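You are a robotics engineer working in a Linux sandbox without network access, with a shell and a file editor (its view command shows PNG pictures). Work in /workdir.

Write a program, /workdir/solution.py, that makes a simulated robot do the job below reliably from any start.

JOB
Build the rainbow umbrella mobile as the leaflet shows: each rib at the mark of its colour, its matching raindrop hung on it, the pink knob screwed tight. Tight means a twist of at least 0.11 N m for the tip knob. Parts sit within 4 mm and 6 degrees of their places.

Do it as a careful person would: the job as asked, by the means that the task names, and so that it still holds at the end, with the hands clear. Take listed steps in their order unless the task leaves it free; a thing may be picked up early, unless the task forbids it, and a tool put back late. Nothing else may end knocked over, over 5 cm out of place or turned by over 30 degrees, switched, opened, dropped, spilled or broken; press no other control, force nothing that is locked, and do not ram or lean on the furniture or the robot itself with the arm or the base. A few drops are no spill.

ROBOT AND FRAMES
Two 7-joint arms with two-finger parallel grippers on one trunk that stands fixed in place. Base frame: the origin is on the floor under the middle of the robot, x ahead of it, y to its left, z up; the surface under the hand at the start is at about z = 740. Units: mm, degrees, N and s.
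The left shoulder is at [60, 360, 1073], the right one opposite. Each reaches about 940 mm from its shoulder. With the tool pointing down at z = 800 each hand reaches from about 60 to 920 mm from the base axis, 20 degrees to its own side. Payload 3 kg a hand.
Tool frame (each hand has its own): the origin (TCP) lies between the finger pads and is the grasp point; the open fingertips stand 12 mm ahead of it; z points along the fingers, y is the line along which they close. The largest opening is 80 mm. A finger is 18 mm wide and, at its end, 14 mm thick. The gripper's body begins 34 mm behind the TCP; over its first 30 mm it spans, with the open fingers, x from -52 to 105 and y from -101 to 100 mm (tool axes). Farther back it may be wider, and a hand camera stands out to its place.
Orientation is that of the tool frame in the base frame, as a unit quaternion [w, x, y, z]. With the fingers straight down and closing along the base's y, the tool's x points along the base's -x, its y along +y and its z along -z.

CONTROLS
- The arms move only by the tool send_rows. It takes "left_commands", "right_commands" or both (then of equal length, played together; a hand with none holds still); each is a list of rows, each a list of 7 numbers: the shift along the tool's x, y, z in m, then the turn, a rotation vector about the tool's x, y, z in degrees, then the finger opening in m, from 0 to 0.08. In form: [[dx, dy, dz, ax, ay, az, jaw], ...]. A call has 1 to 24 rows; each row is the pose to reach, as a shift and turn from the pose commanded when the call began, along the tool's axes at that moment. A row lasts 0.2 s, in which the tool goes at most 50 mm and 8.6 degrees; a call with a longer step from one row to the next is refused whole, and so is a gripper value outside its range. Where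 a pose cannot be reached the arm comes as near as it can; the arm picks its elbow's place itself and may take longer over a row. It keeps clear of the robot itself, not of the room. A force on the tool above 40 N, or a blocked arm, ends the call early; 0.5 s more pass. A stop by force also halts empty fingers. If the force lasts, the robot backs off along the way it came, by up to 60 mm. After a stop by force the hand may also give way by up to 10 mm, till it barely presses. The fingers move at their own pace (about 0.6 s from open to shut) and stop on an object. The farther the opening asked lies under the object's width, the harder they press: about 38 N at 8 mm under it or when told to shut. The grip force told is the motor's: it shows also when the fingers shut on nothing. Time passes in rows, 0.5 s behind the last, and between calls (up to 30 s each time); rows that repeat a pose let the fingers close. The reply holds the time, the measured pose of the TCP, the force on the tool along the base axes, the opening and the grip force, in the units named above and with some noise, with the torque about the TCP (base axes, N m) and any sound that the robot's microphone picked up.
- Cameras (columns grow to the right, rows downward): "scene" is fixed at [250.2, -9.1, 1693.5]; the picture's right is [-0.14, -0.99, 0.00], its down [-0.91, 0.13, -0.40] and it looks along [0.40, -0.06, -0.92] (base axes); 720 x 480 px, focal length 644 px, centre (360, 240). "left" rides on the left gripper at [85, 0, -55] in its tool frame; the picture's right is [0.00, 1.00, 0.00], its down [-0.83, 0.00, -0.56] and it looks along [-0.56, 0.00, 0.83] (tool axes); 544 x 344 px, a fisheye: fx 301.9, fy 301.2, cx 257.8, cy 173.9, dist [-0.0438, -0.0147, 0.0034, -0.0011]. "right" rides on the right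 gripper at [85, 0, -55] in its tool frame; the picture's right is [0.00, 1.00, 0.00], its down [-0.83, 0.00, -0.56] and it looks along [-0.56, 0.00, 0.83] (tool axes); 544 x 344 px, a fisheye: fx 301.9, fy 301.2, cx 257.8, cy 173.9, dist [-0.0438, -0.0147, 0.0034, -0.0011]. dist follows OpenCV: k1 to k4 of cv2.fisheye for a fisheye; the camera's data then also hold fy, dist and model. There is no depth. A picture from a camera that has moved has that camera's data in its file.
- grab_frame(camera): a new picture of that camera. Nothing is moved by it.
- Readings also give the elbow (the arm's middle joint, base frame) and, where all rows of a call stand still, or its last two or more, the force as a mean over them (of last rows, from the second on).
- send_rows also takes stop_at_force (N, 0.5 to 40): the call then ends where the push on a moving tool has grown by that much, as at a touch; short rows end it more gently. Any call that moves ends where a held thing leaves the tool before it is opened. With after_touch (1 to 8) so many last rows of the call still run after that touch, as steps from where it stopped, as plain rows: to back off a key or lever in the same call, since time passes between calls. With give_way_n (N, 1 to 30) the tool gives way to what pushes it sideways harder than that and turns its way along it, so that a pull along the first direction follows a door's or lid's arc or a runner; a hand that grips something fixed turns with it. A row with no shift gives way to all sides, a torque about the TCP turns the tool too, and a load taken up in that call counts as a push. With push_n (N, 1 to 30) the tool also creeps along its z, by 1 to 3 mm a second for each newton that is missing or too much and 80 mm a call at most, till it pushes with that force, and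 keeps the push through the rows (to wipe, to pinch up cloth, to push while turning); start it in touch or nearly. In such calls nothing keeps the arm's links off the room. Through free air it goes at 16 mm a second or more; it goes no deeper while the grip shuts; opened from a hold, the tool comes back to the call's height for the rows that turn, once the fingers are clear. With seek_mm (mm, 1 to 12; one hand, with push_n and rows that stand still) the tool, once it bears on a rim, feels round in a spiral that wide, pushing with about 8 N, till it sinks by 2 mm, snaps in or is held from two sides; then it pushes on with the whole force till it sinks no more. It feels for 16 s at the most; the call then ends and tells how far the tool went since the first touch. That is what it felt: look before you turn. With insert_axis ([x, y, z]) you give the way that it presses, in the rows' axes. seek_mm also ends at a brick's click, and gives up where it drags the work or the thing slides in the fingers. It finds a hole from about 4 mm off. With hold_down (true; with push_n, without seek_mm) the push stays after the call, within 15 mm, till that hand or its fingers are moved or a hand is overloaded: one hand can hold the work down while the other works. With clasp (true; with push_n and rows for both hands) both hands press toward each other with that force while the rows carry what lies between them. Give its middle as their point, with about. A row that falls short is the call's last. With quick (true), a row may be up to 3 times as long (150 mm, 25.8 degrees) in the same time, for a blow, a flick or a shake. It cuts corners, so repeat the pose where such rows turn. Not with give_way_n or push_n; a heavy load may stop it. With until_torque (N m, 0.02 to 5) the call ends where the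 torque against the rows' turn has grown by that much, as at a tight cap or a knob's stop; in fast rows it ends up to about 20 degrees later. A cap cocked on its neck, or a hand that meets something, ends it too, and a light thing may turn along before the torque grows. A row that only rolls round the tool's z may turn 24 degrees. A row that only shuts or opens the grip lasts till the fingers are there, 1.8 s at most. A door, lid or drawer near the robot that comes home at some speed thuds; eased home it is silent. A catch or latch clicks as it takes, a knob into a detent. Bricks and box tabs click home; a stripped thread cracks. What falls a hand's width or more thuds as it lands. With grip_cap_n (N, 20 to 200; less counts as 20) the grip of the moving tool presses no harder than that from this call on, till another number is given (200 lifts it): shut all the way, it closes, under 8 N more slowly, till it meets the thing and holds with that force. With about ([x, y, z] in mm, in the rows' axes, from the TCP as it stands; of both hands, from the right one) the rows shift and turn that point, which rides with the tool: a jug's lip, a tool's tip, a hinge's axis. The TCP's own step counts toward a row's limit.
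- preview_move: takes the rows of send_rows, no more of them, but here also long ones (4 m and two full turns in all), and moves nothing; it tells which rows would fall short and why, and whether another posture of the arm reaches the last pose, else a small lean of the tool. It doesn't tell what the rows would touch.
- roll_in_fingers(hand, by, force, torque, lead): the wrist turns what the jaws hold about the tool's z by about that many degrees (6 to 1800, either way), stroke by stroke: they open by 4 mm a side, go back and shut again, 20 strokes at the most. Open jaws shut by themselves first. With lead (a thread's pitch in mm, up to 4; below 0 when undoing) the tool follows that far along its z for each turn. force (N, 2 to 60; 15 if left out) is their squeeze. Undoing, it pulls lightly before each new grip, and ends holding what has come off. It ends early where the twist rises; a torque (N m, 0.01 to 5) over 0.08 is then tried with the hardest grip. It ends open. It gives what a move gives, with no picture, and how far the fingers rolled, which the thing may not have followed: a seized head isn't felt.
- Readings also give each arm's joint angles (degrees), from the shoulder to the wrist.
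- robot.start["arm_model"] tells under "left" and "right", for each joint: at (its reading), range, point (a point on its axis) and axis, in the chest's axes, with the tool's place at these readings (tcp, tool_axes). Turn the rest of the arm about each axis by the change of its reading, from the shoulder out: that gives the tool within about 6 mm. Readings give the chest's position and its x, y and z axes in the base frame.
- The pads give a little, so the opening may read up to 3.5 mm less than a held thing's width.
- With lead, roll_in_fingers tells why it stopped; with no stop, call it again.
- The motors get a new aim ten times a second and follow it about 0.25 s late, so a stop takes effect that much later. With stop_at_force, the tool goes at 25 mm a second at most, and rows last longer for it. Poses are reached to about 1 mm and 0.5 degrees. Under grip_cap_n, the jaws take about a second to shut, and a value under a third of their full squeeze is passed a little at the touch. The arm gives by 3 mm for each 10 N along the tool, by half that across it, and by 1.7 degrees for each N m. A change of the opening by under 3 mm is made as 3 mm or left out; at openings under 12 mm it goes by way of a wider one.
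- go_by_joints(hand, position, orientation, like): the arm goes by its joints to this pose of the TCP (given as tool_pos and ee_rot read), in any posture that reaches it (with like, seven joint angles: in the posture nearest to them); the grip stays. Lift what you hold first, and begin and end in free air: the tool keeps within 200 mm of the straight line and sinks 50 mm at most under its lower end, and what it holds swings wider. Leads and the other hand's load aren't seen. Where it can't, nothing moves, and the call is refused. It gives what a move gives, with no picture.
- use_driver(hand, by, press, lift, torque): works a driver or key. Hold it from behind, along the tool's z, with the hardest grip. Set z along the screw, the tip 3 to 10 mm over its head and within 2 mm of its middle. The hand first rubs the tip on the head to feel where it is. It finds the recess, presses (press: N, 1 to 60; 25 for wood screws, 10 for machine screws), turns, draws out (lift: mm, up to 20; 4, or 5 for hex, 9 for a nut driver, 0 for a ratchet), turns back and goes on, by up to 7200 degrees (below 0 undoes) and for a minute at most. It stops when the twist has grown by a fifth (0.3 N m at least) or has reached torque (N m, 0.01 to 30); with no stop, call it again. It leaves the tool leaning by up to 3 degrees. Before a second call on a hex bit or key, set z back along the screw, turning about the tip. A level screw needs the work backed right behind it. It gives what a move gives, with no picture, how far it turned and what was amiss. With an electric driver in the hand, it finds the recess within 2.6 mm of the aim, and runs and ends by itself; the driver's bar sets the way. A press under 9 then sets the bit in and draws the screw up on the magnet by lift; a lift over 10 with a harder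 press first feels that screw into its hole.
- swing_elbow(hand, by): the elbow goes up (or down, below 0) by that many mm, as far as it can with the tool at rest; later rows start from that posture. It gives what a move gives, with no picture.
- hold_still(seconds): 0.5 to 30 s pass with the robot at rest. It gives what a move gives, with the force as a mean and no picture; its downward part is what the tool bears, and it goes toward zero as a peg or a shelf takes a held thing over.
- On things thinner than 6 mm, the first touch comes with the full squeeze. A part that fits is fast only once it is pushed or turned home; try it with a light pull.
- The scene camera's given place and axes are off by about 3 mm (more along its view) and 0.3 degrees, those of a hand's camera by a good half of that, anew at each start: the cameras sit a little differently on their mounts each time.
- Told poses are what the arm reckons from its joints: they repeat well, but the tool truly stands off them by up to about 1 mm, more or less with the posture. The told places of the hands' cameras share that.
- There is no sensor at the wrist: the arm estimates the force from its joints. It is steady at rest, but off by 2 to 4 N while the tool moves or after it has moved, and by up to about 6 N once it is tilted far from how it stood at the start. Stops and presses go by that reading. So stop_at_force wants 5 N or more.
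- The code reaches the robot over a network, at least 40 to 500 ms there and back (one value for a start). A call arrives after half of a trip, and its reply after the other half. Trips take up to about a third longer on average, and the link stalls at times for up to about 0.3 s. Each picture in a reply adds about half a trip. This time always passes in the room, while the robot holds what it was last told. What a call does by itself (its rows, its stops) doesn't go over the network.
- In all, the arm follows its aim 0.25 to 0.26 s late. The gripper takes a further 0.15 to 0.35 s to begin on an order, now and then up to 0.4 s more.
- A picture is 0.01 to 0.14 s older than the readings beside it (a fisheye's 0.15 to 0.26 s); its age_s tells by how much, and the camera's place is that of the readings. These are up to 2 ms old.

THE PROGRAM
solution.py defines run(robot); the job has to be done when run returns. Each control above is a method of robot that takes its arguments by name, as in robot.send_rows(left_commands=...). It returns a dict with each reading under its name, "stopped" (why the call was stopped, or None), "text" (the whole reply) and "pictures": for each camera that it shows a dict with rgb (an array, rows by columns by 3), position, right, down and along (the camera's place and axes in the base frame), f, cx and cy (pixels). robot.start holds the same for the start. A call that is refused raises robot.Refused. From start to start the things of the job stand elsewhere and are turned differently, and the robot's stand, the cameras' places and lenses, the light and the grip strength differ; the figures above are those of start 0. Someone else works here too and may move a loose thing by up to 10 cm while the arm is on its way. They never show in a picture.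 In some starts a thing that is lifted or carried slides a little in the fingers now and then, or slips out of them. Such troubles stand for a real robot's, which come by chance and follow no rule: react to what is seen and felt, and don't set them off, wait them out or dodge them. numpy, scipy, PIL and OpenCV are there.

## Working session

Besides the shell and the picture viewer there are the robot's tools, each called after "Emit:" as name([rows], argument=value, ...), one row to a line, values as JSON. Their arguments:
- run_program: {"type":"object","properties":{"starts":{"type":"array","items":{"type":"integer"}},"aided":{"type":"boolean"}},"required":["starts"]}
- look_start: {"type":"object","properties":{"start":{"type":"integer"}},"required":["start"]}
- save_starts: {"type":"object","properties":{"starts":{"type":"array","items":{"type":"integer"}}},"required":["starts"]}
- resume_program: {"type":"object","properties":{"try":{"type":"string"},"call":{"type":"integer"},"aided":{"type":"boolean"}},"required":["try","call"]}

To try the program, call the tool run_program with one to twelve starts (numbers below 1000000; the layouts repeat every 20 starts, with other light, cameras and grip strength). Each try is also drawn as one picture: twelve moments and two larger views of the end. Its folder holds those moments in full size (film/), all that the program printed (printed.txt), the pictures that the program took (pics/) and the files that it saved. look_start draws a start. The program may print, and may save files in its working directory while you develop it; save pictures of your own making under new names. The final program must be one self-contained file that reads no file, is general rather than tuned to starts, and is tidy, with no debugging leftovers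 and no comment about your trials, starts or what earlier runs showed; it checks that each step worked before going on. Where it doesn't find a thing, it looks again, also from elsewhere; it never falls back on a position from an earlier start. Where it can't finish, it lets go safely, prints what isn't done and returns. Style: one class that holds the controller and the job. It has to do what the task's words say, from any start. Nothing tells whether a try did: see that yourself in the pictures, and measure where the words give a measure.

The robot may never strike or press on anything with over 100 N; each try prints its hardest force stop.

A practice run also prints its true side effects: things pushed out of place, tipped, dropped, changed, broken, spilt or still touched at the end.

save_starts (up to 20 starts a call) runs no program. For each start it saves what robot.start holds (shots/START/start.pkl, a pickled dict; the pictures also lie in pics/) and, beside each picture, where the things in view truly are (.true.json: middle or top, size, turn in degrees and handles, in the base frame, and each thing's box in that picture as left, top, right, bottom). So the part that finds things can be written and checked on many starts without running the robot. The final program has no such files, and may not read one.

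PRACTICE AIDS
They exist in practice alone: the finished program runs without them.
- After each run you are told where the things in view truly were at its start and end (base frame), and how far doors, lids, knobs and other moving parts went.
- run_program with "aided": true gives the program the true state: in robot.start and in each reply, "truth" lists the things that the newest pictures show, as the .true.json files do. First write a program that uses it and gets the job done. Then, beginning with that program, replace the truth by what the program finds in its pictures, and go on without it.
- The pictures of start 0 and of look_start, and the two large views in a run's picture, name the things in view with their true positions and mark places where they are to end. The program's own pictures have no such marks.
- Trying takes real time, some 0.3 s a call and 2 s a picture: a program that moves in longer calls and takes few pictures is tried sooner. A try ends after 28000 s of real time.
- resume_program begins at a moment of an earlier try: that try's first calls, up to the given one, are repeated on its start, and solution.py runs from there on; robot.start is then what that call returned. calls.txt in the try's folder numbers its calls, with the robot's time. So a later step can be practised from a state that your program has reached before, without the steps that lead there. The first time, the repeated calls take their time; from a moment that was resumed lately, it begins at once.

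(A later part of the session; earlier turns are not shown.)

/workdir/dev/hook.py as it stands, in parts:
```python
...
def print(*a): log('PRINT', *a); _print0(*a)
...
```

```bash
cd /workdir && sed -n 900,1370p solution.py
```

```text
        points = [(0, 0, 15), (0, 102, -34), (0, -102, -34), (106, 0, -38)]
        if hand in self.held:
            name, grip = self.held[hand]
            points += list(carry(inv(grip), self.things[name]["shape"]["skin"])) * (kind_of(name) in FLAT)
        lift = max(CLEAR_HEIGHT - carry(pose, points)[:, 2].min(), 0.0)
        beyond = 1.2 * REACH * max(self.stretch(hand, shift(z=lift) @ pose) - 0.993, 0.0) * (lift > 1.0)
        return shift(*beyond * unit(SHOULDER[hand] - spot(pose)[:2]), lift) @ pose

    def straighten(self, hand, may_rise=False):
        """Keeps the elbow in the arm's upright plane, away from the room to either side.

        An upper arm that stands upright can't be turned into that plane; raising the hand leans it back.
        """
        joints = self.readings[hand + "_joint angles"]
        if abs(joints[2]) > 15.0:
            rise = 11.0 * (joints[1] + 8.0) * (may_rise and abs(joints[1]) < 6.0)
            toward = bearing(spot(self.tool(hand) @ shift(z=-210.0))[:2] - SHOULDER[hand])
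            self.call("go_by_joints", hand=hand, position=(spot(self.tool(hand)) + (0, 0, rise)).tolist(),
                      orientation=list(self.readings[hand + "_ee_rot"]),
                      like=[float(-SIDE[hand] * toward), joints[1], 0.0, *joints[3:]])

    def travel(self, hand, goal, opening=None, **descent):
        """Up, across and down; empty fingers take the opening once they are up."""
        for pose in (self.tool(hand), goal):
            corner = self.over(hand, pose)
            if norm(untwist(inv(self.tool(hand)) @ corner)) > 3.0:
                self.go(hand, corner)
            self.straighten(hand, apart(corner, goal) > 100.0)
            if opening is not None and hand not in self.held:
                self.opening[hand] = opening
        if corner[2, 3] > goal[2, 3]:
            self.go(hand, goal, **descent)

    def rest(self, hand):
        right = -355.0 if self.site is None else self.site[1, 3] - 320.0
        return {"left": shift(340.0, 340.0, 1130.0), "right": shift(470.0, right, 1080.0)}[hand] @ DOWN

    def ready(self, hand):
        """A pose before the hand's rest, where the wrist can turn without the elbow swinging out."""
        return self.over(hand, shift(150.0, 0.0, -70.0) @ self.rest(hand))

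    def park(self, hand):
        if apart(self.tool(hand), self.rest(hand)) > 30.0:
            self.travel(hand, self.ready(hand))
            self.travel(hand, self.rest(hand))

    def roll(self, hand, angle, sink=0.0, **options):
        """Turns the hand about its own axis, along which it sinks meanwhile."""
        parts = (1 - np.cos(np.linspace(0.0, np.pi, int(abs(angle) / 12.0) + 5)))[1:] / 2
        self.send(hand, [self.tool(hand) @ shift(z=sink * part) @ turn(z=angle * part) for part in parts], **options)

    def set_fingers(self, hand, opening):
        self.opening[hand] = opening
        self.send(hand, [self.tool(hand)] * 2)

    def hold(self, hand, name):
        """Notes that the hand holds a thing, which the fingers have centred between them."""
        pose = inv(self.tool(hand)) @ self.pose(name)
        if not by_edge(inv(pose)):
            normal = pose[:3, 1] if kind_of(name) in FLAT else unit((0, 1, 0) - pose[1, 2] * pose[:3, 2])
            square = least_turn(normal, (0, np.sign(normal[1]), 0))
            pose = shift(y=-pose[1, 3]) @ turned(pose, square, spot(pose))
        self.held[hand], self.squeezed[hand] = (name, inv(pose)), self.width(hand)
        self.set_pose(name, self.tool(hand) @ pose)

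    def holder(self, name):
        return next((hand for hand, (key, _) in self.held.items() if key == name), None)

    def release(self, hand, opening):
        self.held.pop(hand, None)
        self.set_fingers(hand, opening)

    def tool_for(self, hand, pose):
        """Where the tool has to be for the part that it holds to be at `pose`."""
        return pose @ self.held[hand][1]

    def skin(self, names):
        return np.vstack([carry(self.pose(name), self.things[name]["shape"]["skin"]) for name in names])

    def body(self, name):
        """The things that move with a thing."""
        return self.mounted if name == "stand" else [name]

    def surroundings(self, name):
        return self.skin([key for key in self.things if key not in self.body(name) and not self.holder(key)])

    def overreach(self, pose):
        """How far the hand goes behind the racks, where the leaflet leans back, or far to their sides."""
        x, y, z = carry(pose, [(0, 101, -36), (0, -101, -36), (106, 0, -38), (-53, 0, -42)]).T
        behind = x - self.pose("rib rack")[0, 3] - 0.65 * (z - TABLE) - 125.0
        right = self.pose("raindrop rack")[1, 3] - 240.0 - y
        left = np.minimum(y - self.pose("rib rack")[1, 3] - 150.0, TABLE + 150.0 - z)
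        return max(behind.max(), right.max(), 5.0 * left.max(), 0.0)

    # -------------------------------------------------------------- seeing

    def look(self, hand):
        picture = self.call("grab_frame", camera=hand)["pictures"][hand]
        u, _, v = np.linalg.svd(np.array([picture["right"], picture["down"], picture["along"]]).T)
        told = shift(*picture["position"])
        told[:3, :3] = u @ v
        tool = told @ inv(CAMERA)
        if hand not in self.white:
            self.white[hand] = white_balance(picture["rgb"])
        return {"rgb": (picture["rgb"] / self.white[hand]).astype(np.float32),
                "pose": tool @ self.mount.get(hand, np.eye(4)) @ CAMERA, "tool": tool, "hand": hand,
                "opening": self.width(hand), "focal": np.array([picture["f"], picture["fy"]]),
                "centre": np.array([picture["cx"], picture["cy"]]) - 0.5, "dist": list(picture["dist"]),
                "hands": [thing(hand_shape(self.width(h)), self.tool(h)) for h in HANDS]}

    def calibrate(self, hand, views):
        """Finds how the camera sits on the hand from the finger pads in its pictures."""
        own = [{**view, "pose": CAMERA, "hands": []} for view in views]
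        motion, share, _ = fit(own, [thing(pads_shape(views[0]["opening"]), np.eye(4), DARK)],
                               [2, 2, 2, 0.2, 0.2, 0.2], reaches=(12, 8, 4, 2, 2), frame=shift(*spot(CAMERA)))
        if share < 0.5:
            raise Trouble(f"the {hand} camera does not show its fingers")
        self.mount[hand] = inv(motion)
        for view in views:
            view["pose"] = view["tool"] @ self.mount[hand] @ CAMERA

    def match(self, views, names, slack, guess=None, **options):
        """Fits known things as one body; gives the first one's pose, the share and the points found."""
        guess = self.pose(names[0]) if guess is None else guess
        step = guess @ inv(self.pose(names[0]))
        items = [{**self.things[name], "pose": step @ self.pose(name)} for name in names]
        others = [item for name, item in self.things.items() if name not in names]
        motion, share, found = fit(views, items, slack, others, **options)
        return motion @ guess, share, found

    def locate(self, views, name, slack, least=0.6, **options):
        """Corrects the pose of a thing that is about where it is thought to be; tells whether it is."""
        pose, share, _ = self.match(views, self.body(name), slack, **options)
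        if share > least:
            self.set_pose(name, pose)
        return share > least

    def find_rack(self, views, kind):
        best = 0.0, None, None
        for guess in rack_guesses(views, SHAPES[kind + " rack"]):
            parts = [thing(SHAPES[kind], guess @ place) for place in RACK_PLACES[kind]]
            votes = np.array([face_tones(views, part, [p for p in parts if p is not part]) for part in parts])
            for part, tone in zip(parts, linear_sum_assignment(-votes)[1]):
                part["tone"] = tone
            motion, share, _ = fit(views, parts, [6, 6, 0.01, 0.1, 0.1, 3], reaches=(8, 6, 4, 3, 2), frame=guess)
            if share > best[0]:
                best = share, motion @ guess, [{**part, "pose": motion @ part["pose"]} for part in parts]
        share, rack, parts = best
        if share > 0.4:
            self.things[kind + " rack"] = thing(SHAPES[kind + " rack"], rack)
            for part in parts:
                self.things[f"{COLOURS[part['tone']]} {kind}"] = part
                self.racked.add(f"{COLOURS[part['tone']]} {kind}")
        return share > 0.4

    def find(self, views, name, least=0.55):
        """Searches all that the views show for a thing; tells whether it is there."""
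        item = self.things.setdefault(name, thing(SHAPES[kind_of(name)], np.eye(4),
                                                  {"ring": DARK, "knob": PINK}.get(name)))
        names, slack, reaches = [name], [8, 8, 0.3, 0.1, 0.1, 0.1], (14, 9, 6, 4, 2.5, 2)
        if name == "stand":
            ribs = [self.things[key]["tone"] for key in self.mounted if kind_of(key) == "rib"]
            names, guesses, slack = self.mounted, stand_guesses(views, self.area, ribs), [*slack[:5], 6]
        elif kind_of(name) in FLAT:
            twins = [other for other in self.things.values() if other is not item and other["tone"] == item["tone"]]
            guesses = [item["pose"], *tumbled_guesses(views, item, twins, self.area)]
            slack, reaches = [4, 4, 4, 6, 6, 6], (8, 5, 3, 2, 2)
        else:
            guesses = {"ring": ring_guesses, "knob": knob_guesses}[name](views, self.area)
            if name in self.lost and name == "knob":
                guesses += [*toppled_guesses(guesses[:3]), self.pose("stand") @ shift(z=STUD_TOP - 4.0)]
                slack = [8, 8, 8, 25, 25, 0.1]
            elif name in self.lost and len(self.mounted) > 1:
                on_ribs = [(0, 0), *arc(0, 0, 27, 0, 340, 18)]
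                guesses += [self.pose("stand") @ shift(x, y, RING_SEAT) for x, y in on_ribs]
                slack = [8, 8, 2, 6, 6, 0.1]
        matches = [(*self.match(views, names, slack, guess, reaches=reaches), guess[2, 3]) for guess in guesses]
        pose, share, found, height = max(matches, key=lambda match: match[1] * match[2] * (match[1] > least))
        if share > least and found > 30:
            if kind_of(name) in FLAT:
                pose = resting(item, pose)
            elif name == "knob":
                pose = settled(pose)
            elif height == TABLE or lean(pose) < 3.0:
                pose = upright(pose, height)
            self.set_pose(name, pose)
        return share > least and found > 30

    def overview(self):
        """Pictures of the whole table from both hands, from other places each time."""
        views, aside = [], shift(*[(0, 0), (45, -50), (-40, 45)][self.overviews % 3])
        self.overviews += 1
        for hand, y in (("left", 110.0), ("right", -230.0)):
            self.park(OTHER[hand])
            own = []
            for x, tilt in ((540.0, 0.0), (620.0, 28.0)):
                self.travel(hand, aside @ shift(x, y, 1060.0) @ turn(y=tilt) @ DOWN, 80.0)
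                own.append(self.look(hand))
            if hand not in self.mount:
                self.calibrate(hand, own)
            views += own
        return views

    def views_round(self, place):
        """Pictures of a place from several sides."""
        hand = min(HANDS, key=lambda hand: (hand in self.held, norm(spot(place)[:2] - SHOULDER[hand])))
        self.park(OTHER[hand])
        views = []
        for angle in (-120.0, -40.0, 40.0, 120.0):
            pose = shift(*spot(place)[:2], 965.0) @ turn(z=self.wrist(hand, place) + angle) @ shift(x=-40.0) @ DOWN
            if self.strain(hand, pose) < 1.0:
                self.travel(hand, self.over(hand, pose), 80.0)
                views.append(self.look(hand))
        return views

    def search(self, name):
        """Looks for a lost thing round its last place, then all over the table."""
        def find_near(least):
            views = self.views_round(self.pose(name))
            return views and self.find(views, name, least)

        if name in self.lost:
            self.racked.discard(name)
            if not (find_near(0.55) or self.find(self.overview(), name, 0.35) and find_near(0.45)):
                raise Trouble(f"the {name} was not found")
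            self.lost.remove(name)

    def see_stand(self, view):
        """Makes sure of the stand's pose, last by its hub alone, as the ribs have play."""
        self.set_pose("stand", upright(self.pose("stand"), HUB_TOP))
        if not (self.locate([view], "stand", [3, 3, 0.3, 0.1, 0.1, 2], 0.5, reaches=(9, 6, 4, 2.5, 2))
                or self.find([view], "stand", 0.35)):
            raise Trouble("the stand is not to be seen", "stand")
        pose, share, found = self.match([view], ["stand"], [1, 1, 0.3, 0.1, 0.1, 1], reaches=(3, 2, 2))
        if share > 0.6 and found > 20:
            self.set_pose("stand", pose)

    def see_rib(self, view, name):
        """Finds how a mounted rib sits in its slot; under the knob it can only give sideways."""
        guess = slot_pose(self.pose("stand"), self.things[name]["tone"]) @ turn(y=SAG)
        slack = [1, 1, 0.1, 0.2, 0.15, 2] if "knob" in self.mounted else [1, 1, 1, 2, 3, 2]
        if not self.locate([view], name, slack, 0.5, guess=guess, reaches=(12, 8, 5, 3, 2, 2)):
            raise Trouble(f"the {name} is not to be seen in its slot", name)

    def survey(self, _):
        views = self.overview()
        for kind in FLAT:
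            if not self.find_rack(views, kind):
                raise Trouble(f"the {kind}s were not found")
        x, left, right = self.pose("rib rack")[0, 3], self.pose("rib rack")[1, 3], self.pose("raindrop rack")[1, 3]
        self.area = ((GRID > (x - TABLE_FRONT, right - 290.0)) & (GRID < (x + 280.0, left + 200.0))).all(2)
        for name in ("stand", "ring", "knob"):
            if not self.find(views, name):
                raise Trouble(f"the {name} was not found")
        y = (left + right) / 2 - 2.0
        nearest, *farthest = [SHOULDER[hand][0] + np.sqrt(distance ** 2 - (y - SHOULDER[hand][1]) ** 2)
                              for hand, distance in (("right", 556.0), ("right", 595.0), ("left", 726.0))]
        self.site = shift(min(max(x - 50.0, nearest), *farthest), y, HUB_TOP)
        self.vacated["right"] = shift(z=12.0) @ self.free_place("ring") @ DOWN

    # -------------------------------------------------------------- picking up and setting down

    def astray(self, name):
        if name == "knob":
            return self.pose(name)[2, 2] < 0.8
        if name == "ring":
            return self.pose(name)[2, 3] > HUB_TOP
        return kind_of(name) in FLAT and name not in self.racked

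    def grips(self, name):
        if self.astray(name) and name == "knob":
            return toppled_grips(self.pose(name))
        if self.astray(name) and kind_of(name) in FLAT:
            return [plumb(grip, self.pose(name)) for grip in GRIPS[kind_of(name)] + SPARE_GRIPS[kind_of(name)]]
        if name != "stand":
            return GRIPS[kind_of(name)]
        if "knob" in self.mounted:
            return round_grips(KNOB_SEAT + 16.0, 25.0)
        if len(self.mounted) > 1:
            return round_grips((KNOB_SEAT if "ring" in self.mounted else RING_SEAT) + 14.0, 5.0)
        return round_grips(48.0, 14.0)

    def access(self, hands, grip, tool, points):
        """For each of the hands that gets at this pose of the tool, how well it does."""
        if tool[2, 3] < TABLE + 12.4 or self.overreach(tool) > 100.0:
            return {}
        hands = [hand for hand in hands
                 if self.strain(hand, tool) < 1.0 and apart(tool, self.rest(OTHER[hand])) > 220.0]
        gap = 10.0 * bool(hands)
        for pose in (shift(z=4.0 * by_edge(grip.tool)) @ tool,
                     *(shift(z=height) @ tool @ shift(z=-50.0) for height in (30.0, 60.0, 90.0, 120.0))):
            if gap > 1.5:
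                gap = min(gap, room(pose, grip.width + grip.spare, points))
        merit = gap - min(self.overreach(tool), 20.0) - 0.05 * self.overreach(tool) - 1.5 * lean(tool)
        return {hand: merit - self.strain(hand, tool) for hand in hands if gap > 1.5}

    def best_grip(self, name, hands=HANDS, goal=None, worst=LAY):
        """The merit, the rank and the hand of the grip that suits best, also at `goal`; None if there is none."""
        grips, points, options = self.grips(name), self.surroundings(name), []
        for rank, grip in enumerate(grips):
            tool = self.pose(name) @ grip.tool
            merits = self.access(hands if grip.use <= worst else [], grip, tool, points)
            for hand in merits if goal is None else self.access(merits, grip, goal @ grip.tool, points):
                fitter = FITTER.get(kind_of(name), hand if grip.use == FIT else "right")
                cost = 70.0 * grip.use or 1.5 * lean(grip.tool) * (lean(grip.tool) > 10.0)
                cost += 40.0 * (hand != {FIT: fitter, PASS: OTHER[fitter], LAY: "right"}[grip.use])
                cost += 40.0 * abs(grip.tool[1, 1]) * by_edge(grip.tool) + 25.0 * self.tried[name, rank, hand]
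                cost += 0.002 * abs(self.yaw(hand, tool) - self.yaw(hand, self.tool(hand)))
                options.append((merits[hand] - cost, rank, hand))
        return max(options, default=None)

    def would_do(self, moved, pose, test):
        """Whether a thing would stand free at another pose, and `test()` hold."""
        before = self.pose(moved)
        self.set_pose(moved, shift(z=6.0) @ pose)
        free = KDTree(self.surroundings(moved)).query(self.skin(self.body(moved)))[0].min() > 5.5
        self.set_pose(moved, pose)
        result = free and test()
        self.set_pose(moved, before)
        return result

    def move_aside(self, name, test):
        """Moves the stand away from a part, between the racks, if there is a place at which `test()` holds."""
        stand, middle = self.pose("stand"), shift(self.pose("rib rack")[0, 3], self.site[1, 3], HUB_TOP)
        places = [shift(x, y) @ middle @ turn(z=bearing(stand[:3, 0]))
                  for x in (-130, -85, -40, 0, 45) for y in (-50, 0, 45, 85)]
        for place in sorted(places, key=lambda place: apart(place, stand)):
            if apart(place, self.pose(name)) > apart(stand, self.pose(name)) + 20.0 \
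                    and all(self.best_grip("stand", [hand], place) for hand in HANDS) \
                    and self.would_do("stand", place, test):
                self.move_stand(place)
                raise Trouble(f"the stand was in the way of the {name}", name)

    def best_push(self, name):
        """The hand and its first and last pose that get a part clear of what hems it in; None if there is no way."""
        skin, points = self.skin([name]), self.surroundings(name)
        if skin[:, 2].max() > TABLE + 8.0:
            return None
        middle = shift(*carry(self.pose(name), MIDDLE[kind_of(name)])[:2], TABLE + 13.8)
        beside, ways = KDTree(points[points[:, 2] < TABLE + 33.0, :2]), []
        for angle, length in product(range(0, 360, 10), (30, 60, 90, 120)):
            step = carry(turn(z=angle), (length, 0, 0))
            gaps = [beside.query(skin[:, :2] + part * step[:2])[0].min() for part in np.linspace(0, 1, 9)]
            if gaps[-1] > max(gaps[0] + 10.0, 24.0) and min(gaps) > min(gaps[0] - 1.5, 7.0) \
                    and middle[0, 3] + step[0] > self.pose("rib rack")[0, 3] - TABLE_FRONT + 40.0:
                ways.append((0.2 * length - min(gaps[-1], 35.0), angle, length))
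        for _, angle, length in sorted(ways):
            x, y, _ = carry(inv(middle @ turn(z=angle)), skin).T
            back = x[abs(y) < 15.0].min() - 19.0
            places = [middle @ turn(z=angle) @ shift(x=back + way) @ turn(z=-angle) for way in (0, length / 2, length)]
            options = []
            for yaw in range(0, 360, 30):
                tools, merits = [place @ turn(z=yaw) @ DOWN for place in places], HANDS
                for tool in tools:
                    merits = self.access(merits, SHUT, tool, points)
                options += [(merit, hand, tools[0], tools[-1]) for hand, merit in merits.items()]
            if options:
                return max(options, key=lambda option: option[0])[1:]
        return None

    def push(self, name, hand, start, end):
        """Pushes a part that lies on the table into the open with shut fingers."""
        self.park(OTHER[hand])
        self.travel(hand, start, 0.0, **GENTLY)
        self.move(hand, end, **GENTLY)
        self.set_pose(name, self.tool(hand) @ inv(start) @ self.pose(name))
        self.go(hand, shift(*4.0 * unit(spot(start) - spot(end))) @ self.tool(hand) @ shift(z=-20.0), speed=25.0)
        raise Trouble(f"the {name} had to be pushed into the open", name)

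    def make_way(self, name):
        """Does the first thing that helps to get at a part, after which the step has to begin anew."""
        self.move_aside(name, lambda: self.best_grip(name, worst=PASS))
        self.move_aside(name, lambda: self.best_grip(name))
        way = self.best_push(name)
        if way:
            self.push(name, *way)
        self.move_aside(name, lambda: self.best_push(name))

    def lay_out(self, hand):
        """Lays a part that can't be used as it is held on a rack or beside it, so that it can be taken better."""
        name, grip = self.held[hand]
        skin = self.things[name]["shape"]["skin"]
        if name == "knob":
            tool = DOWN @ turn(y=np.clip(np.sign(head(grip)) * HEAD_DOWN - head(grip), CAMERA_DOWN, CAMERA_UP))
            laid = tool @ inv(grip)
        else:
            tool = self.vacated[hand] @ turn(x=0.0 if by_edge(grip) else 15.0)
            points = carry(tool @ inv(grip), skin)
            laid = levelled(tool @ inv(grip), spot(tool @ TIPS) if by_edge(grip) else points[points[:, 2].argmin()])
        skin = np.vstack([carry(laid, skin), carry(tool, (0, 0, 12))])
        foot = shift(*((skin.min(0) + skin.max(0)) / 2)[:2], skin[:, 2].min())
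        places = [spot(self.pose(kind + " rack")) + (x, y, 2.5 - RACK_HEIGHT * (y != 0))
                  for y in (0, -130) for kind in FLAT for x in (0, -55, 55)]
        options = []
        for motion in (shift(*place) @ turn(z=angle) @ inv(foot) for place in places for angle in range(0, 360, 30)):
            choice = self.access([hand], self.grip[hand], motion @ tool, self.surroundings(name)) \
                and self.would_do(name, motion @ laid, lambda: self.best_grip(name, worst=PASS))
            if choice:
                options.append((choice[0], shift(z=-2.0) @ motion @ tool))
        if not options:
            self.set_down(hand, self.vacated[hand])
            raise Blocked(f"there is no room to lay out the {name}", name)
        self.set_down(hand, max(options, key=lambda option: option[0])[1])
        raise Trouble(f"the {name} had to be laid out", name)

    def see_before_grip(self, view, name):
        """Finds a thing from close by; tells whether it is where it was thought to be."""
        before, seen = self.pose(name), True
        if name == "stand":
            self.see_stand(view)
        elif self.astray(name):
            seen = self.locate([view], name, [0.7, 0.7, 0.7, 0.5, 0.5, 0.5], 0.25, reaches=(10, 6, 4, 2, 2))
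        elif name in self.racked:
            row = [name] + sorted(key for key in self.racked - {name} if kind_of(key) == kind_of(name))
            pose, share, _ = self.match([view], row, [2, 2, 0.1, 0.1, 0.1, 0.5], reaches=(12, 8, 4, 2.5, 2))
            if share > 0.5:
                for key in row:
                    self.set_pose(key, pose @ inv(before) @ self.pose(key))
            seen = self.locate([view], name, [0.5, 0.5, 0.3, 1, 1, 1], reaches=(3, 2, 2))
        else:
            seen = self.locate([view], name, [3, 3, 0.3, 0.1, 0.1, 0.1]) or self.find([view], name)
        if not seen:
            raise Trouble(f"the {name} is not to be seen", name)
        return apart(before, self.pose(name)) < 8.0

    def shut_on(self, hand, name, grip):
        self.set_fingers(hand, 0.0)
        if abs(self.width(hand) - grip.width) > 2.5 + 0.03 * grip.width:
            raise Trouble(f"the {name} is not between the fingers", name)
        self.grip[hand] = grip
        self.hold(hand, name)

    def take(self, name, hands, goal=None):
        """Looks at a thing from close by and grips it; gives the hand."""
        astray = self.astray(name)
        for _ in range(3):
            choice = self.best_grip(name, hands, goal)
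            if choice is None:
                if name != "stand":
                    self.make_way(name)
                raise Blocked(f"there is no way to take the {name}", name)
            _, rank, hand = choice
            grip = self.grips(name)[rank]
            self.park(OTHER[hand])
            self.tried[name, rank, hand] += astray
            self.travel(hand, self.pose(name) @ grip.tool @ shift(z=-50.0), grip.width + grip.spare,
                        **(GENTLY if astray else {}))
            if self.see_before_grip(self.look(hand), name):
                break
        else:
            raise Trouble(f"the {name} does not stay put")
        tool = self.pose(name) @ grip.tool
        if by_edge(grip.tool):
            self.move(hand, tool @ shift(z=-8.0), **GENTLY)
            self.move(hand, tool @ shift(z=8.0), speed=8.0, stop_at_force=7.0)
        elif not self.move(hand, tool, **GENTLY):
            raise Trouble(f"the fingers met something at the {name}", name)
        self.shut_on(hand, name, grip)
        if name != "stand":
            self.vacated[hand] = self.tool(hand)
        if kind_of(name) in FLAT:
            self.racked.discard(name)
            self.rise(hand, 25.0)
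        return hand

    def hand_over(self, hand):
        """Passes a part to the other hand, both leaning alike; gives that hand."""
        (name, own), other = self.held[hand], OTHER[hand]
        pose, axis = shift(*spot(self.site)[:2], 1040.0), own[:3, 2]
        pose[:3, :3] = Rotation.align_vectors([(0, -SIDE[hand], 0), (0, 0, -1)],
                                              unit(np.array([axis + (0, 0, 1), axis - (0, 0, 1)])))[0].as_matrix()
```

```bash
cd /workdir && sed -n 1370,1810p solution.py
```

```text
                                              unit(np.array([axis + (0, 0, 1), axis - (0, 0, 1)])))[0].as_matrix()
        self.travel(hand, pose @ shift(*-spot(own)) @ own)
        grip = min(GRIPS[kind_of(name)], key=lambda grip: lean(grip.tool) - 4.0 * (grip.tool[:3, 0] @ axis > 0.3)
                   + 50.0 * abs(grip.tool[:3, 1] @ own[:3, 1]) + self.strain(other, self.pose(name) @ grip.tool))
        self.travel(other, self.ready(other))
        self.travel(other, self.pose(name) @ grip.tool @ shift(z=-50.0), max(grip.width + grip.spare, 26.0))
        if not self.locate([self.look(other)], name, [2, 2, 2, 3, 3, 3], 0.4, reaches=(20, 12, 8, 5, 3, 2)):
            raise Trouble(f"the {name} is not to be made out in the fingers")
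        self.hold(hand, name)
        self.go(other, self.pose(name) @ grip.tool, **GENTLY)
        self.shut_on(other, name, grip)
        self.release(hand, self.width(hand) + 14.0)
        self.rise(hand, 60.0)
        if name == "knob":
            place = self.pose("rib rack") if other == "left" else self.free_place(name)
            self.vacated[other] = self.standing(other, place)
        return other

    def pick(self, name, hands=HANDS, goal=None):
        """Gets a thing into a hand, held as it is needed; gives that hand."""
        self.search(name)
        hand, unsure = self.holder(name), self.astray(name) and kind_of(name) in FLAT
        if hand and name in ("ring", "knob"):
            self.set_down(hand, self.vacated[hand])
        hand = self.holder(name) or self.take(name, hands, goal)
        self.park(OTHER[hand])
        if self.grip[hand].use == LAY:
            self.lay_out(hand)
        if self.grip[hand].use == PASS:
            hand = self.hand_over(hand)
        if unsure:
            self.gauge(hand)
        return hand

    def set_down(self, hand, tool):
        """Lowers the held part till it stands, with the tool at about this pose, and lets go."""
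        name, grip = self.held[hand]
        self.travel(hand, self.over(hand, tool))
        self.move(hand, shift(z=-1.0) @ tool, **GENTLY)
        self.release(hand, self.width(hand) + 14.0)
        self.set_pose(name, tool @ inv(grip))

    def standing(self, hand, place):
        """The upright tool with which the held part stands at a place."""
        (name, grip), tool = self.held[hand], turn(z=-90.0 * SIDE[hand]) @ DOWN
        lowest = carry(tool @ inv(grip), self.things[name]["shape"]["skin"])[:, 2].min()
        return shift(*spot(place) - (0, 0, lowest)) @ tool

    def free_place(self, name):
        """A place for a round part beyond the raindrops' rack, away from the other one."""
        other = self.pose("ring" if name == "knob" else "knob")
        places = [shift(x, -125.0, -RACK_HEIGHT) @ upright(self.pose("raindrop rack"), TABLE + RACK_HEIGHT)
                  for x in (-60.0, 60.0)]
        return max(places, key=lambda place: min(apart(place, other), 100.0))

    def move_stand(self, goal):
        """Carries the stand just above the table."""
        hand = self.pick("stand", [hand for hand in HANDS if hand not in self.held], goal)
        self.go(hand, shift(z=7.0) @ self.tool(hand), speed=25.0)
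        self.move(hand, self.tool_for(hand, shift(z=7.0) @ goal), speed=25.0, stop_at_force=10.0)
        self.go(hand, shift(z=-7.5) @ self.tool(hand), speed=15.0)
        self.release(hand, self.width(hand) + 24.0)
        self.rise(hand, 60.0)
        self.see_stand(self.look(hand))

    def stand_error(self):
        """The turn that the stand lacks for the left wrist to reach all slots; None if it stands well."""
        stand = self.pose("stand")
        error = (self.wrist("left", self.site) - bearing(stand[:3, 0])) % SECTOR - SECTOR / 2
        error *= len(self.mounted) < 8
        return None if apart(stand, self.site) < 18.0 and abs(error) < 9.0 else error

    def set_stand(self, _=None):
        self.search("stand")
        for _ in range(3):
            if self.stand_error() is None:
                return
            self.move_stand(self.site @ turn(z=bearing(self.pose("stand")[:3, 0]) + self.stand_error()))
        raise Trouble("the stand does not get to its place")

    def pick_for_stand(self, name):
        """Gets a part into a hand and the stand back to its place; gives the hand."""
        if name in self.racked:
            self.set_stand()
        hand = self.pick(name)
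        self.set_stand()
        self.park(OTHER[hand])
        return hand

    def face(self, hand, place):
        """Turns the stand, where need be, so that the hand can bring its part to `place()` on it."""
        stand, tool = self.pose("stand"), self.tool_for(hand, place())
        for steps in (0, 1, -1, 2, -2, 3, -3) * (hand != FITTER[kind_of(self.held[hand][0])]):
            goal = stand @ turn(z=steps * SECTOR)
            if self.strain(hand, goal @ inv(stand) @ tool) < 0.93:
                if steps:
                    self.move_stand(goal)
                    self.park(OTHER[hand])
                return

    def clear_site(self, name):
        """Sets the ring or the knob aside where it would end under the ribs or in the stand's way."""
        self.search(name)
        start = spot(self.pose("stand"))
        way = [shift(*(start + part * (spot(self.site) - start))) for part in np.linspace(0, 1, 9)]
        if self.holder(name) or apart(self.pose(name), self.site) < ELBOW_ROOM \
                or min(apart(self.pose(name), pose) for pose in way) < 92.0:
            hand = self.holder(name) or self.take(name, ["right"])
            self.set_down(hand, self.standing(hand, self.free_place(name)))

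    # -------------------------------------------------------------- what is in the hand

    def check_grip(self, hand, view, play, trusted):
        """Tells whether the held part sits in the fingers as it did, a flat one to within `play`.

        A sheen may hide a flat part's far end, which passes only where the grip is `trusted`.
        """
        name, tool = self.held[hand][0], self.tool(hand)
        if name in ("ring", "knob"):
            item = {**self.things[name], "shape": RING_HOLE if name == "ring" else SHAPES[name]}
            motion, share, _ = fit([view], [item], [4, 1, 0.2, 0.2, 6 if name == "knob" else 0.2, 0.1],
                                   reaches=(12, 8, 4, 2, 2), frame=tool)
            step = untwist(inv(tool) @ motion @ tool)
            return share > 0.3 and abs(step[0]) < (5.5 if name == "ring" else 3.0) and abs(step[4]) < 5.0
        step = far_end_shift(view, self.things[name])
        return (trusted if step is None else norm(step) < play) and abs(self.width(hand) - self.squeezed[hand]) < 0.5

    def trim_grip(self, hand, view):
        """Corrects where a flat part is thought to sit in the fingers by its far end."""
        name = self.held[hand][0]
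        step = far_end_shift(view, self.things[name]) if kind_of(name) in FLAT else None
        if step is not None:
            self.set_pose(name, shift(*step) @ self.pose(name))
            self.hold(hand, name)

    def gauge(self, hand):
        """Shows a flat part that has slid in the fingers to the other hand's camera."""
        name, other, side = self.held[hand][0], OTHER[hand], SIDE[hand]
        station = shift(self.site[0, 3], self.site[1, 3] + 120.0 * side, 1020.0)
        self.park(other)
        self.travel(hand, station @ DOWN)
        self.travel(other, station @ shift(-15.0, -165.0 * side, 75.0) @ turn(z=90.0 * side) @ turn(y=-34) @ DOWN)
        view, tool = self.look(other), self.tool(hand)
        self.park(other)
        matches = [self.match([view], [name], [8, 0.8, 8, 0.3, 15, 0.3], tool @ turn(y=angle) @ inv(self.held[hand][1]),
                              frame=tool, reaches=(12, 8, 5, 3, 2)) for angle in range(-40, 41, 10)]
        pose, share, _ = max(matches, key=lambda match: match[2])
        if share < 0.55:
            raise Trouble(f"the {name} is not to be made out in the fingers")
        self.set_pose(name, pose)
        self.hold(hand, name)
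        self.trim_grip(hand, self.look(hand))

    def bring(self, hand, way, rib=None):
        """Brings the held part down along the poses `way()`, which move with the stand or a rib."""
        name = self.held[hand][0]
        for gauged, play in enumerate((1.4, 1.6, 2.0, 2.5)):
            self.travel(hand, self.over(hand, self.tool_for(hand, way()[0])))
            high = self.look(hand)
            self.see_stand(high)
            if self.stand_error() is not None:
                raise Trouble("the stand has been moved")
            if self.check_grip(hand, high, play + 1.0, gauged > 1):
                if rib:
                    self.see_rib(high, rib)
                self.go(hand, *(self.tool_for(hand, pose) for pose in way()))
                low = self.look(hand)
                if rib:
                    self.see_rib(low, rib)
                else:
                    self.see_stand(low)
                if self.check_grip(hand, low, play, gauged > 1):
                    self.trim_grip(hand, low)
                    return
                self.go(hand, self.tool_for(hand, way()[0]))
            if name in ("ring", "knob"):
                break
            self.gauge(hand)
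        raise Trouble(f"the {name} slid in the fingers")

    def insert(self, hand, seat, depth):
        """Lowers the held part `depth` into its seat, feeling its way on a rim; tells whether it is in."""
        name, enough = self.held[hand][0], seat[2, 3] + depth / 2
        self.settle(hand, shift(z=depth + 5.0) @ seat)
        self.slide(hand, shift(z=-2.0) @ seat, speed=6.0, stop_at_force=7.0)
        if self.pose(name)[2, 3] > enough:
            self.send(hand, [self.tool(hand)] * 4, push_n=10.0, seek_mm=4.0,
                      insert_axis=(-self.tool(hand)[2, :3]).tolist())
        return self.pose(name)[2, 3] <= enough

    def comes_off(self, hand):
        """Lifts the held knob a little and looks whether the stand stays behind."""
        before, stand = self.tool(hand), self.pose("stand")
        self.move(hand, shift(z=12.0) @ before, speed=10.0)
        view, lift = self.look(hand), self.tool(hand)[2, 3] - before[2, 3]
        self.move(hand, shift(z=-11.0) @ self.tool(hand), speed=10.0, stop_at_force=12.0)
        matches = [self.match([view], self.mounted, [1, 1, 1, 0.5, 0.5, 2], shift(z=z) @ stand) for z in (0.0, lift)]
        pose, share, _ = max(matches, key=lambda match: match[2])
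        return share > 0.4 and pose[2, 3] - stand[2, 3] < lift / 2

    # -------------------------------------------------------------- the leaflet's steps

    def between_ribs(self, hand, height):
        """The tool over the hub, with its camera looking between two ribs."""
        stand = upright(self.pose("stand"), HUB_TOP + height)
        return stand @ turn(z=round((self.wrist(hand, stand) - bearing(stand[:3, 0])) / SECTOR) * SECTOR) @ DOWN

    def on_axis(self, hand, height):
        """The pose for a held round part over the hub."""
        tool = self.between_ribs(hand, height)
        return upright(tool, tool[2, 3]) @ turn(z=-bearing(self.held[hand][1][:3, 0]))

    def mount_rib(self, name):
        def slot():
            return slot_pose(self.pose("stand"), self.things[name]["tone"])

        hand = self.pick_for_stand(name)
        self.face(hand, slot)
        self.bring(hand, lambda: [slot() @ shift(12.0, 7.0, 40.0)])
        if not self.insert(hand, slot(), TAB_DEPTH):
            raise Trouble(f"the {name} did not go in")
        self.release(hand, 16.0)
        self.rise(hand, 60.0)
        self.go(hand, self.tool(hand) @ shift(y=-45.0))
        view = self.look(hand)
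        self.see_stand(view)
        self.see_rib(view, name)
        self.mounted.append(name)

    def on_stud(self, name):
        """Whether the ring or the knob is on the stud already, as after a step that was cut short."""
        self.search(name)
        return not self.holder(name) and apart(self.pose(name), self.pose("stand")) < 4.0

    def put_ring(self, name):
        if not self.on_stud(name):
            hand = self.pick_for_stand(name)
            self.bring(hand, lambda: [self.on_axis(hand, STUD_TOP + 25.0)])
            if not self.insert(hand, self.on_axis(hand, RING_SEAT), STUD_TOP - RING_SEAT):
                raise Trouble("the ring did not go over the stud")
            self.release(hand, 50.0)
            self.rise(hand, 50.0)
            view = self.look(hand)
            self.see_stand(view)
            if not self.locate([view], name, [1, 1, 1, 2, 2, 0.1], 0.2, guess=self.pose("stand") @ shift(z=RING_SEAT)):
                raise Trouble("the ring does not lie on the ribs", name)
        self.mounted.append(name)

    def start_knob(self, name):
        if not self.on_stud(name):
            hand = self.pick_for_stand(name)
            self.bring(hand, lambda: [self.on_axis(hand, STUD_TOP + 25.0)])
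            self.insert(hand, self.on_axis(hand, STUD_TOP - 3.0), 3.0)
            self.roll(hand, 100.0, push_n=4.0)
            if self.comes_off(hand):
                raise Trouble("the knob did not take on the stud")
            del self.held[hand]
            self.call("roll_in_fingers", hand=hand, by=360, force=15.0, lead=PITCH)
            self.see_knob(hand)
        self.mounted.append(name)

    def see_knob(self, hand):
        """Lets go of the knob and looks at it; gives how far the stand has turned along."""
        before, height = self.pose("stand"), self.pose("knob")[2, 3] - HUB_TOP
        self.set_fingers(hand, 42.0)
        self.rise(hand, 45.0)
        self.roll(hand, SIDE[hand] * (self.readings[hand + "_joint angles"][6] - WRIST_MIDDLE))
        self.straighten(hand)
        self.go(hand, self.between_ribs(hand, KNOB_SEAT + 62.0))
        view = self.look(hand)
        self.see_stand(view)
        if not self.locate([view], "knob", [1, 1, 3, 0.5, 0.5, 0.1], 0.25, reaches=(10, 6, 4, 2, 2),
                           guess=self.pose("stand") @ shift(z=height)):
            raise Trouble("the knob is not on the stud", "knob")
        return -untwist(inv(before) @ self.pose("stand"))[5]

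    def tighten_knob(self, name):
        """Runs the knob home and turns on, pressing lightly, till the stand turns along, which takes over TIGHT."""
        hand, home = min(HANDS, key=lambda hand: apart(self.tool(hand), self.site)), False
        for _ in range(10):
            grip = self.between_ribs(hand, KNOB_SEAT + (16.5 if home else 18.0))
            if apart(self.tool(hand), grip) > 8.0:
                self.travel(hand, shift(z=45.0) @ grip)
            self.opening[hand] = 42.0
            self.go(hand, shift(z=45.0) @ grip)
            self.go(hand, grip, **GENTLY)
            if home:
                self.set_fingers(hand, 0.0)
                self.roll(hand, 60.0, sink=1.0)
                if self.see_knob(hand) > 20.0 and self.pose(name)[2, 3] < HUB_TOP + KNOB_SEAT + 2.5:
                    return
                home = False
            else:
                reply = self.call("roll_in_fingers", hand=hand, by=720, force=15.0, torque=2 * TIGHT, lead=PITCH)
                home = abs(self.see_knob(hand)) > 15.0 or reply["stopped"]
        raise Trouble("the knob does not get tight")

    def hook(self, hand, name, out, up, tilt=DROP_LEAN):
        """A pose for a raindrop by its notch, with the face outward that suits the wrist."""
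        grip = self.held[hand][1] if hand in self.held else GRIPS["raindrop"][0].tool
        poses = [self.pose(rib_of(name)) @ NOTCH @ shift(out, 0.0, up) @ turn(y=tilt) @ turn(z=side)
                 for side in (-90, 90)]
        return min(poses, key=lambda pose: abs(self.yaw(hand, pose @ grip) - self.wrist(hand, self.pose("stand"))))

    def off_notch(self, name):
        return spot(inv(self.pose(rib_of(name)) @ NOTCH) @ self.pose(name))

    def askew(self, name):
        """The angle by which a hanging raindrop is not square to its rib's slot."""
        pose = inv(slot_pose(self.pose("stand"), self.things[name]["tone"])) @ self.pose(name)
        return min(norm(untwist(pose @ turn(z=side))[3:]) for side in (-90, 90))

    def thread(self, name):
        """Brings a raindrop's hole over the hook's tip and into the notch; gives the hand that holds it."""
        hand, rib = self.pick_for_stand(name), rib_of(name)
        self.face(hand, lambda: self.hook(hand, name, 24.0, 4.0))
        self.bring(hand, lambda: [self.hook(hand, name, 32.0, 12.0, 0.0), self.hook(hand, name, 24.0, 4.0)], rib)
        self.settle(hand, self.hook(hand, name, 19.0, 3.8))
        way = [shift(*(spot(self.hook(hand, name, *point)) - spot(self.pose(name)))) @ self.tool(hand)
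               for point in ((13.0, 3.8), (10.0, 7.5), (0.0, 7.0))]
        self.move(hand, *way, speed=7.0, stop_at_force=7.0)
        view = self.look(hand)
        matches = [self.match([view], [rib], [2, 0.5, 0.3, 0.2, 0.2, 0.5], self.pose(rib) @ shift(x=-pushed),
                              reaches=(8, 5, 3, 2)) for pushed in (0, 3, 6, 9, 12)]
        pose, share, _ = max(matches, key=lambda match: match[2])
        self.set_pose(rib, pose)
        if share < 0.35 or abs(self.off_notch(name)[0]) > 2.5:
            self.go(hand, shift(*self.pose(rib)[:3, 0] * 28.0) @ self.tool(hand), speed=12.0)
            raise Trouble(f"the {name} did not go over its hook")
        return hand

    def take_hanging(self, name):
        """Grips a raindrop on its hook, drawing its tip away from the rib; gives the hand that holds it."""
        hand, grip = FITTER["raindrop"], GRIPS["raindrop"][0].tool
        self.park(OTHER[hand])
        self.travel(hand, self.hook(hand, name, 0.0, 0.0) @ grip @ shift(z=-40.0), 16.0)
        view = self.look(hand)
        self.see_stand(view)
        self.see_rib(view, rib_of(name))
        if not self.locate([view], name, [2, 2, 2, 5, 5, 5]):
            raise Trouble(f"the {name} does not hang on its rib", name)
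        out = self.off_notch(name)[0]
        self.go(hand, self.hook(hand, name, out - 6.0, 10.0) @ grip, **GENTLY)
        self.set_fingers(hand, 12.0)
        self.move(hand, self.hook(hand, name, out, 0.0) @ grip, speed=12.0, stop_at_force=8.0)
        self.set_pose(name, self.tool(hand) @ inv(grip))
        self.shut_on(hand, name, GRIPS["raindrop"][0])
        self.slide(hand, self.hook(hand, name, 0.0, 3.0), speed=8.0, stop_at_force=7.0)
        return hand

    def hang_raindrop(self, name):
        self.search("stand")
        self.search(name)
        on_hook = not self.holder(name) and norm(self.off_notch(name)) < 7.0
        hand = self.take_hanging(name) if on_hook else self.thread(name)
        hanging, clear = self.hook(hand, name, 0.0, 0.0), self.tool_for(hand, self.hook(hand, name, *WAY_OFF))
        self.move(hand, self.tool_for(hand, self.hook(hand, name, *LET_GO)), speed=8.0, stop_at_force=7.0)
        self.release(hand, 12.0)
        self.opening[hand] = 22.0
        self.go(hand, clear, speed=70.0)
        if not self.locate([self.look(hand)], name, [2, 2, 2, 5, 5, 5], guess=upright(hanging, hanging[2, 3])):
            raise Trouble(f"the {name} does not hang on its rib", name)
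        if self.askew(name) > ASKEW:
            raise Trouble(f"the {name} hangs askew")
        self.mounted.append(name)

    def inspect(self, _):
        """Looks the mobile over from all sides and hangs anew the raindrops that have been disturbed."""
        views = self.views_round(self.pose("stand"))
        self.see_stand(views[0])
        amiss = [name for name in RAINDROPS
                 if not self.locate(views, name, [2, 2, 2, 5, 5, 5], 0.5) or self.askew(name) > ASKEW + 1.0]
        if amiss:
            self.mounted = [name for name in self.mounted if name not in amiss]
            self.stage(self.hang_raindrop, list(amiss))
            raise Trouble(f"not in place: {', '.join(amiss)}")

    def leave(self, _):
        """Sets down what is still held and takes the hands away."""
        for hand in sorted(HANDS, key=lambda hand: hand in self.held):
            if hand in self.held:
                self.set_down(hand, self.vacated[hand])
            self.park(hand)

    # -------------------------------------------------------------- the whole

    def recover(self):
        """Gets the hands clear after a step that did not work."""
        for hand in HANDS:
            if self.holder("stand") == hand:
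                self.lost.add(self.held.pop(hand)[0])
            if self.over(hand, self.tool(hand))[2, 3] > self.tool(hand)[2, 3] + 3.0:
                if hand not in self.held:
                    self.set_fingers(hand, min(self.width(hand) + 8.0, 80.0))
                self.move(hand, self.tool(hand) @ shift(z=-30.0), speed=40.0)
                self.move(hand, self.over(hand, self.tool(hand)), speed=60.0)

    def attempt(self, step, name):
        """Does a step, anew where it goes wrong; tells whether it worked."""
        for _ in range(TRIES):
            try:
                if self.troubled:
                    self.recover()
                self.troubled = False
                step(name)
                return True
            except (Trouble, self.robot.Refused) as trouble:
                print(f"{name}: {trouble}")
                self.troubled = True
                self.lost.update({getattr(trouble, "missing", None)} - {None})
                if isinstance(trouble, Blocked):
                    break
        return False

    def stage(self, step, names):
        """Does a step for each name, putting off those that can't be done yet; strikes out those done."""
        while names:
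            for name in names:
                if self.attempt(step, name):
                    names.remove(name)
                    break
                if self.held:
                    return False
            else:
                return False
        return True

    def run(self):
        stages = [(self.survey, ["table"]), (self.clear_site, ["knob", "ring"]),
                  (self.set_stand, ["stand"]), (self.mount_rib, list(RIBS)),
                  (self.put_ring, ["ring"]), (self.start_knob, ["knob"]), (self.tighten_knob, ["knob"]),
                  (self.hang_raindrop, list(RAINDROPS)), (self.inspect, ["mobile"])]
        all(self.stage(step, names) for step, names in stages)
        self.attempt(self.leave, "hands")
        for step, names in stages:
            if names:
                print(f"not done: {step.__name__.replace('_', ' ')} ({', '.join(names)})")


def run(robot):
    MobileBuilder(robot).run()
```

```bash
cd /workdir && ls -d runs/065*; ls runs/065*813*; ls runs/065*813*/film; cat runs/065*812*/printed.txt | uniq -c | head -40; for d in runs/065*; do echo $d; grep -v "not found" $d/printed.txt | head -12; done
```

```text
runs/065_start810
runs/065_start811
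runs/065_start812
runs/065_start813
runs/065_start814
runs/065_start815
runs/065_start816
runs/065_start817
runs/065_start818
runs/065_start819
calls.txt
film
film.png
pics
printed.txt
solution.py
00_0s.png
01_48s.png
02_74s.png
03_116s.png
04_148s.png
05_212s.png
06_275s.png
07_398s.png
08_491s.png
09_759s.png
10_891s.png
11_1004s.png
      1 yellow rib: the yellow rib has slipped out
      7 yellow rib: the yellow rib was not found
      1 green rib: the green rib did not go in
     32 yellow rib: the yellow rib was not found
      1 not done: mount rib (yellow rib)
      1 not done: put ring (ring)
      1 not done: start knob (knob)
      1 not done: tighten knob (knob)
      1 not done: hang raindrop (red raindrop, orange raindrop, yellow raindrop, green raindrop, teal raindrop, blue raindrop, purple raindrop)
      1 not done: inspect (mobile)
runs/065_start810
runs/065_start811
red raindrop: the red raindrop has slipped out
red raindrop: the stand was in the way of the red raindrop
red raindrop: the red raindrop has slipped out
red raindrop: there is no way to take the red raindrop
red raindrop: there is no way to take the red raindrop
red raindrop: there is no way to take the red raindrop
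green raindrop: the green raindrop has slipped out
green raindrop: the stand was in the way of the green raindrop
red raindrop: there is no way to take the red raindrop
red raindrop: the red raindrop is not between the fingers
red raindrop: the stand was in the way of the red raindrop
red raindrop: the stand was in the way of the red raindrop
runs/065_start812
yellow rib: the yellow rib has slipped out
green rib: the green rib did not go in
not done: mount rib (yellow rib)
not done: put ring (ring)
not done: start knob (knob)
not done: tighten knob (knob)
not done: hang raindrop (red raindrop, orange raindrop, yellow raindrop, green raindrop, teal raindrop, blue raindrop, purple raindrop)
not done: inspect (mobile)
runs/065_start813
runs/065_start814
runs/065_start815
runs/065_start816
red rib: the stand has been moved
runs/065_start817
runs/065_start818
runs/065_start819
purple raindrop: the purple raindrop hangs askew
```

```bash
cd /workdir && cat runs/065_start811/printed.txt; echo ---; cmp runs/065_start813/solution.py solution.py && echo "same file as tried"; python3 - <<'E'
from PIL import Image
im=Image.open('runs/065_start813/film.png'); print(im.size)
E
```

```text
red raindrop: the red raindrop has slipped out
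red raindrop: the stand was in the way of the red raindrop
red raindrop: the red raindrop has slipped out
red raindrop: there is no way to take the red raindrop
red raindrop: there is no way to take the red raindrop
red raindrop: there is no way to take the red raindrop
green raindrop: the green raindrop has slipped out
green raindrop: the stand was in the way of the green raindrop
red raindrop: there is no way to take the red raindrop
red raindrop: the red raindrop is not between the fingers
red raindrop: the stand was in the way of the red raindrop
red raindrop: the stand was in the way of the red raindrop
red raindrop: the red raindrop hangs askew
---
same file as tried
(1280, 1000)
```

View /workdir/runs/065_start813/film.png

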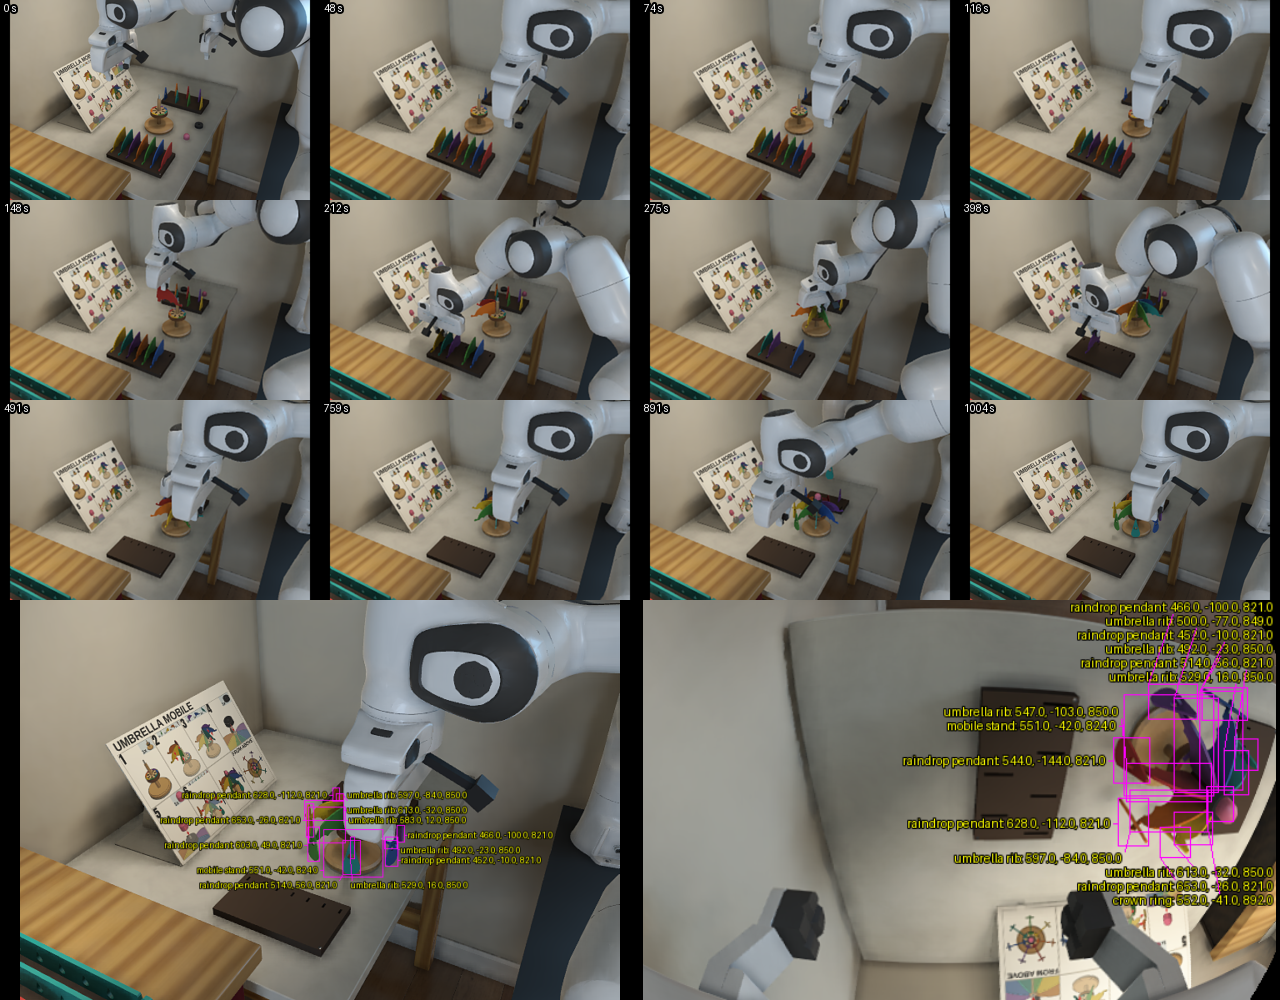

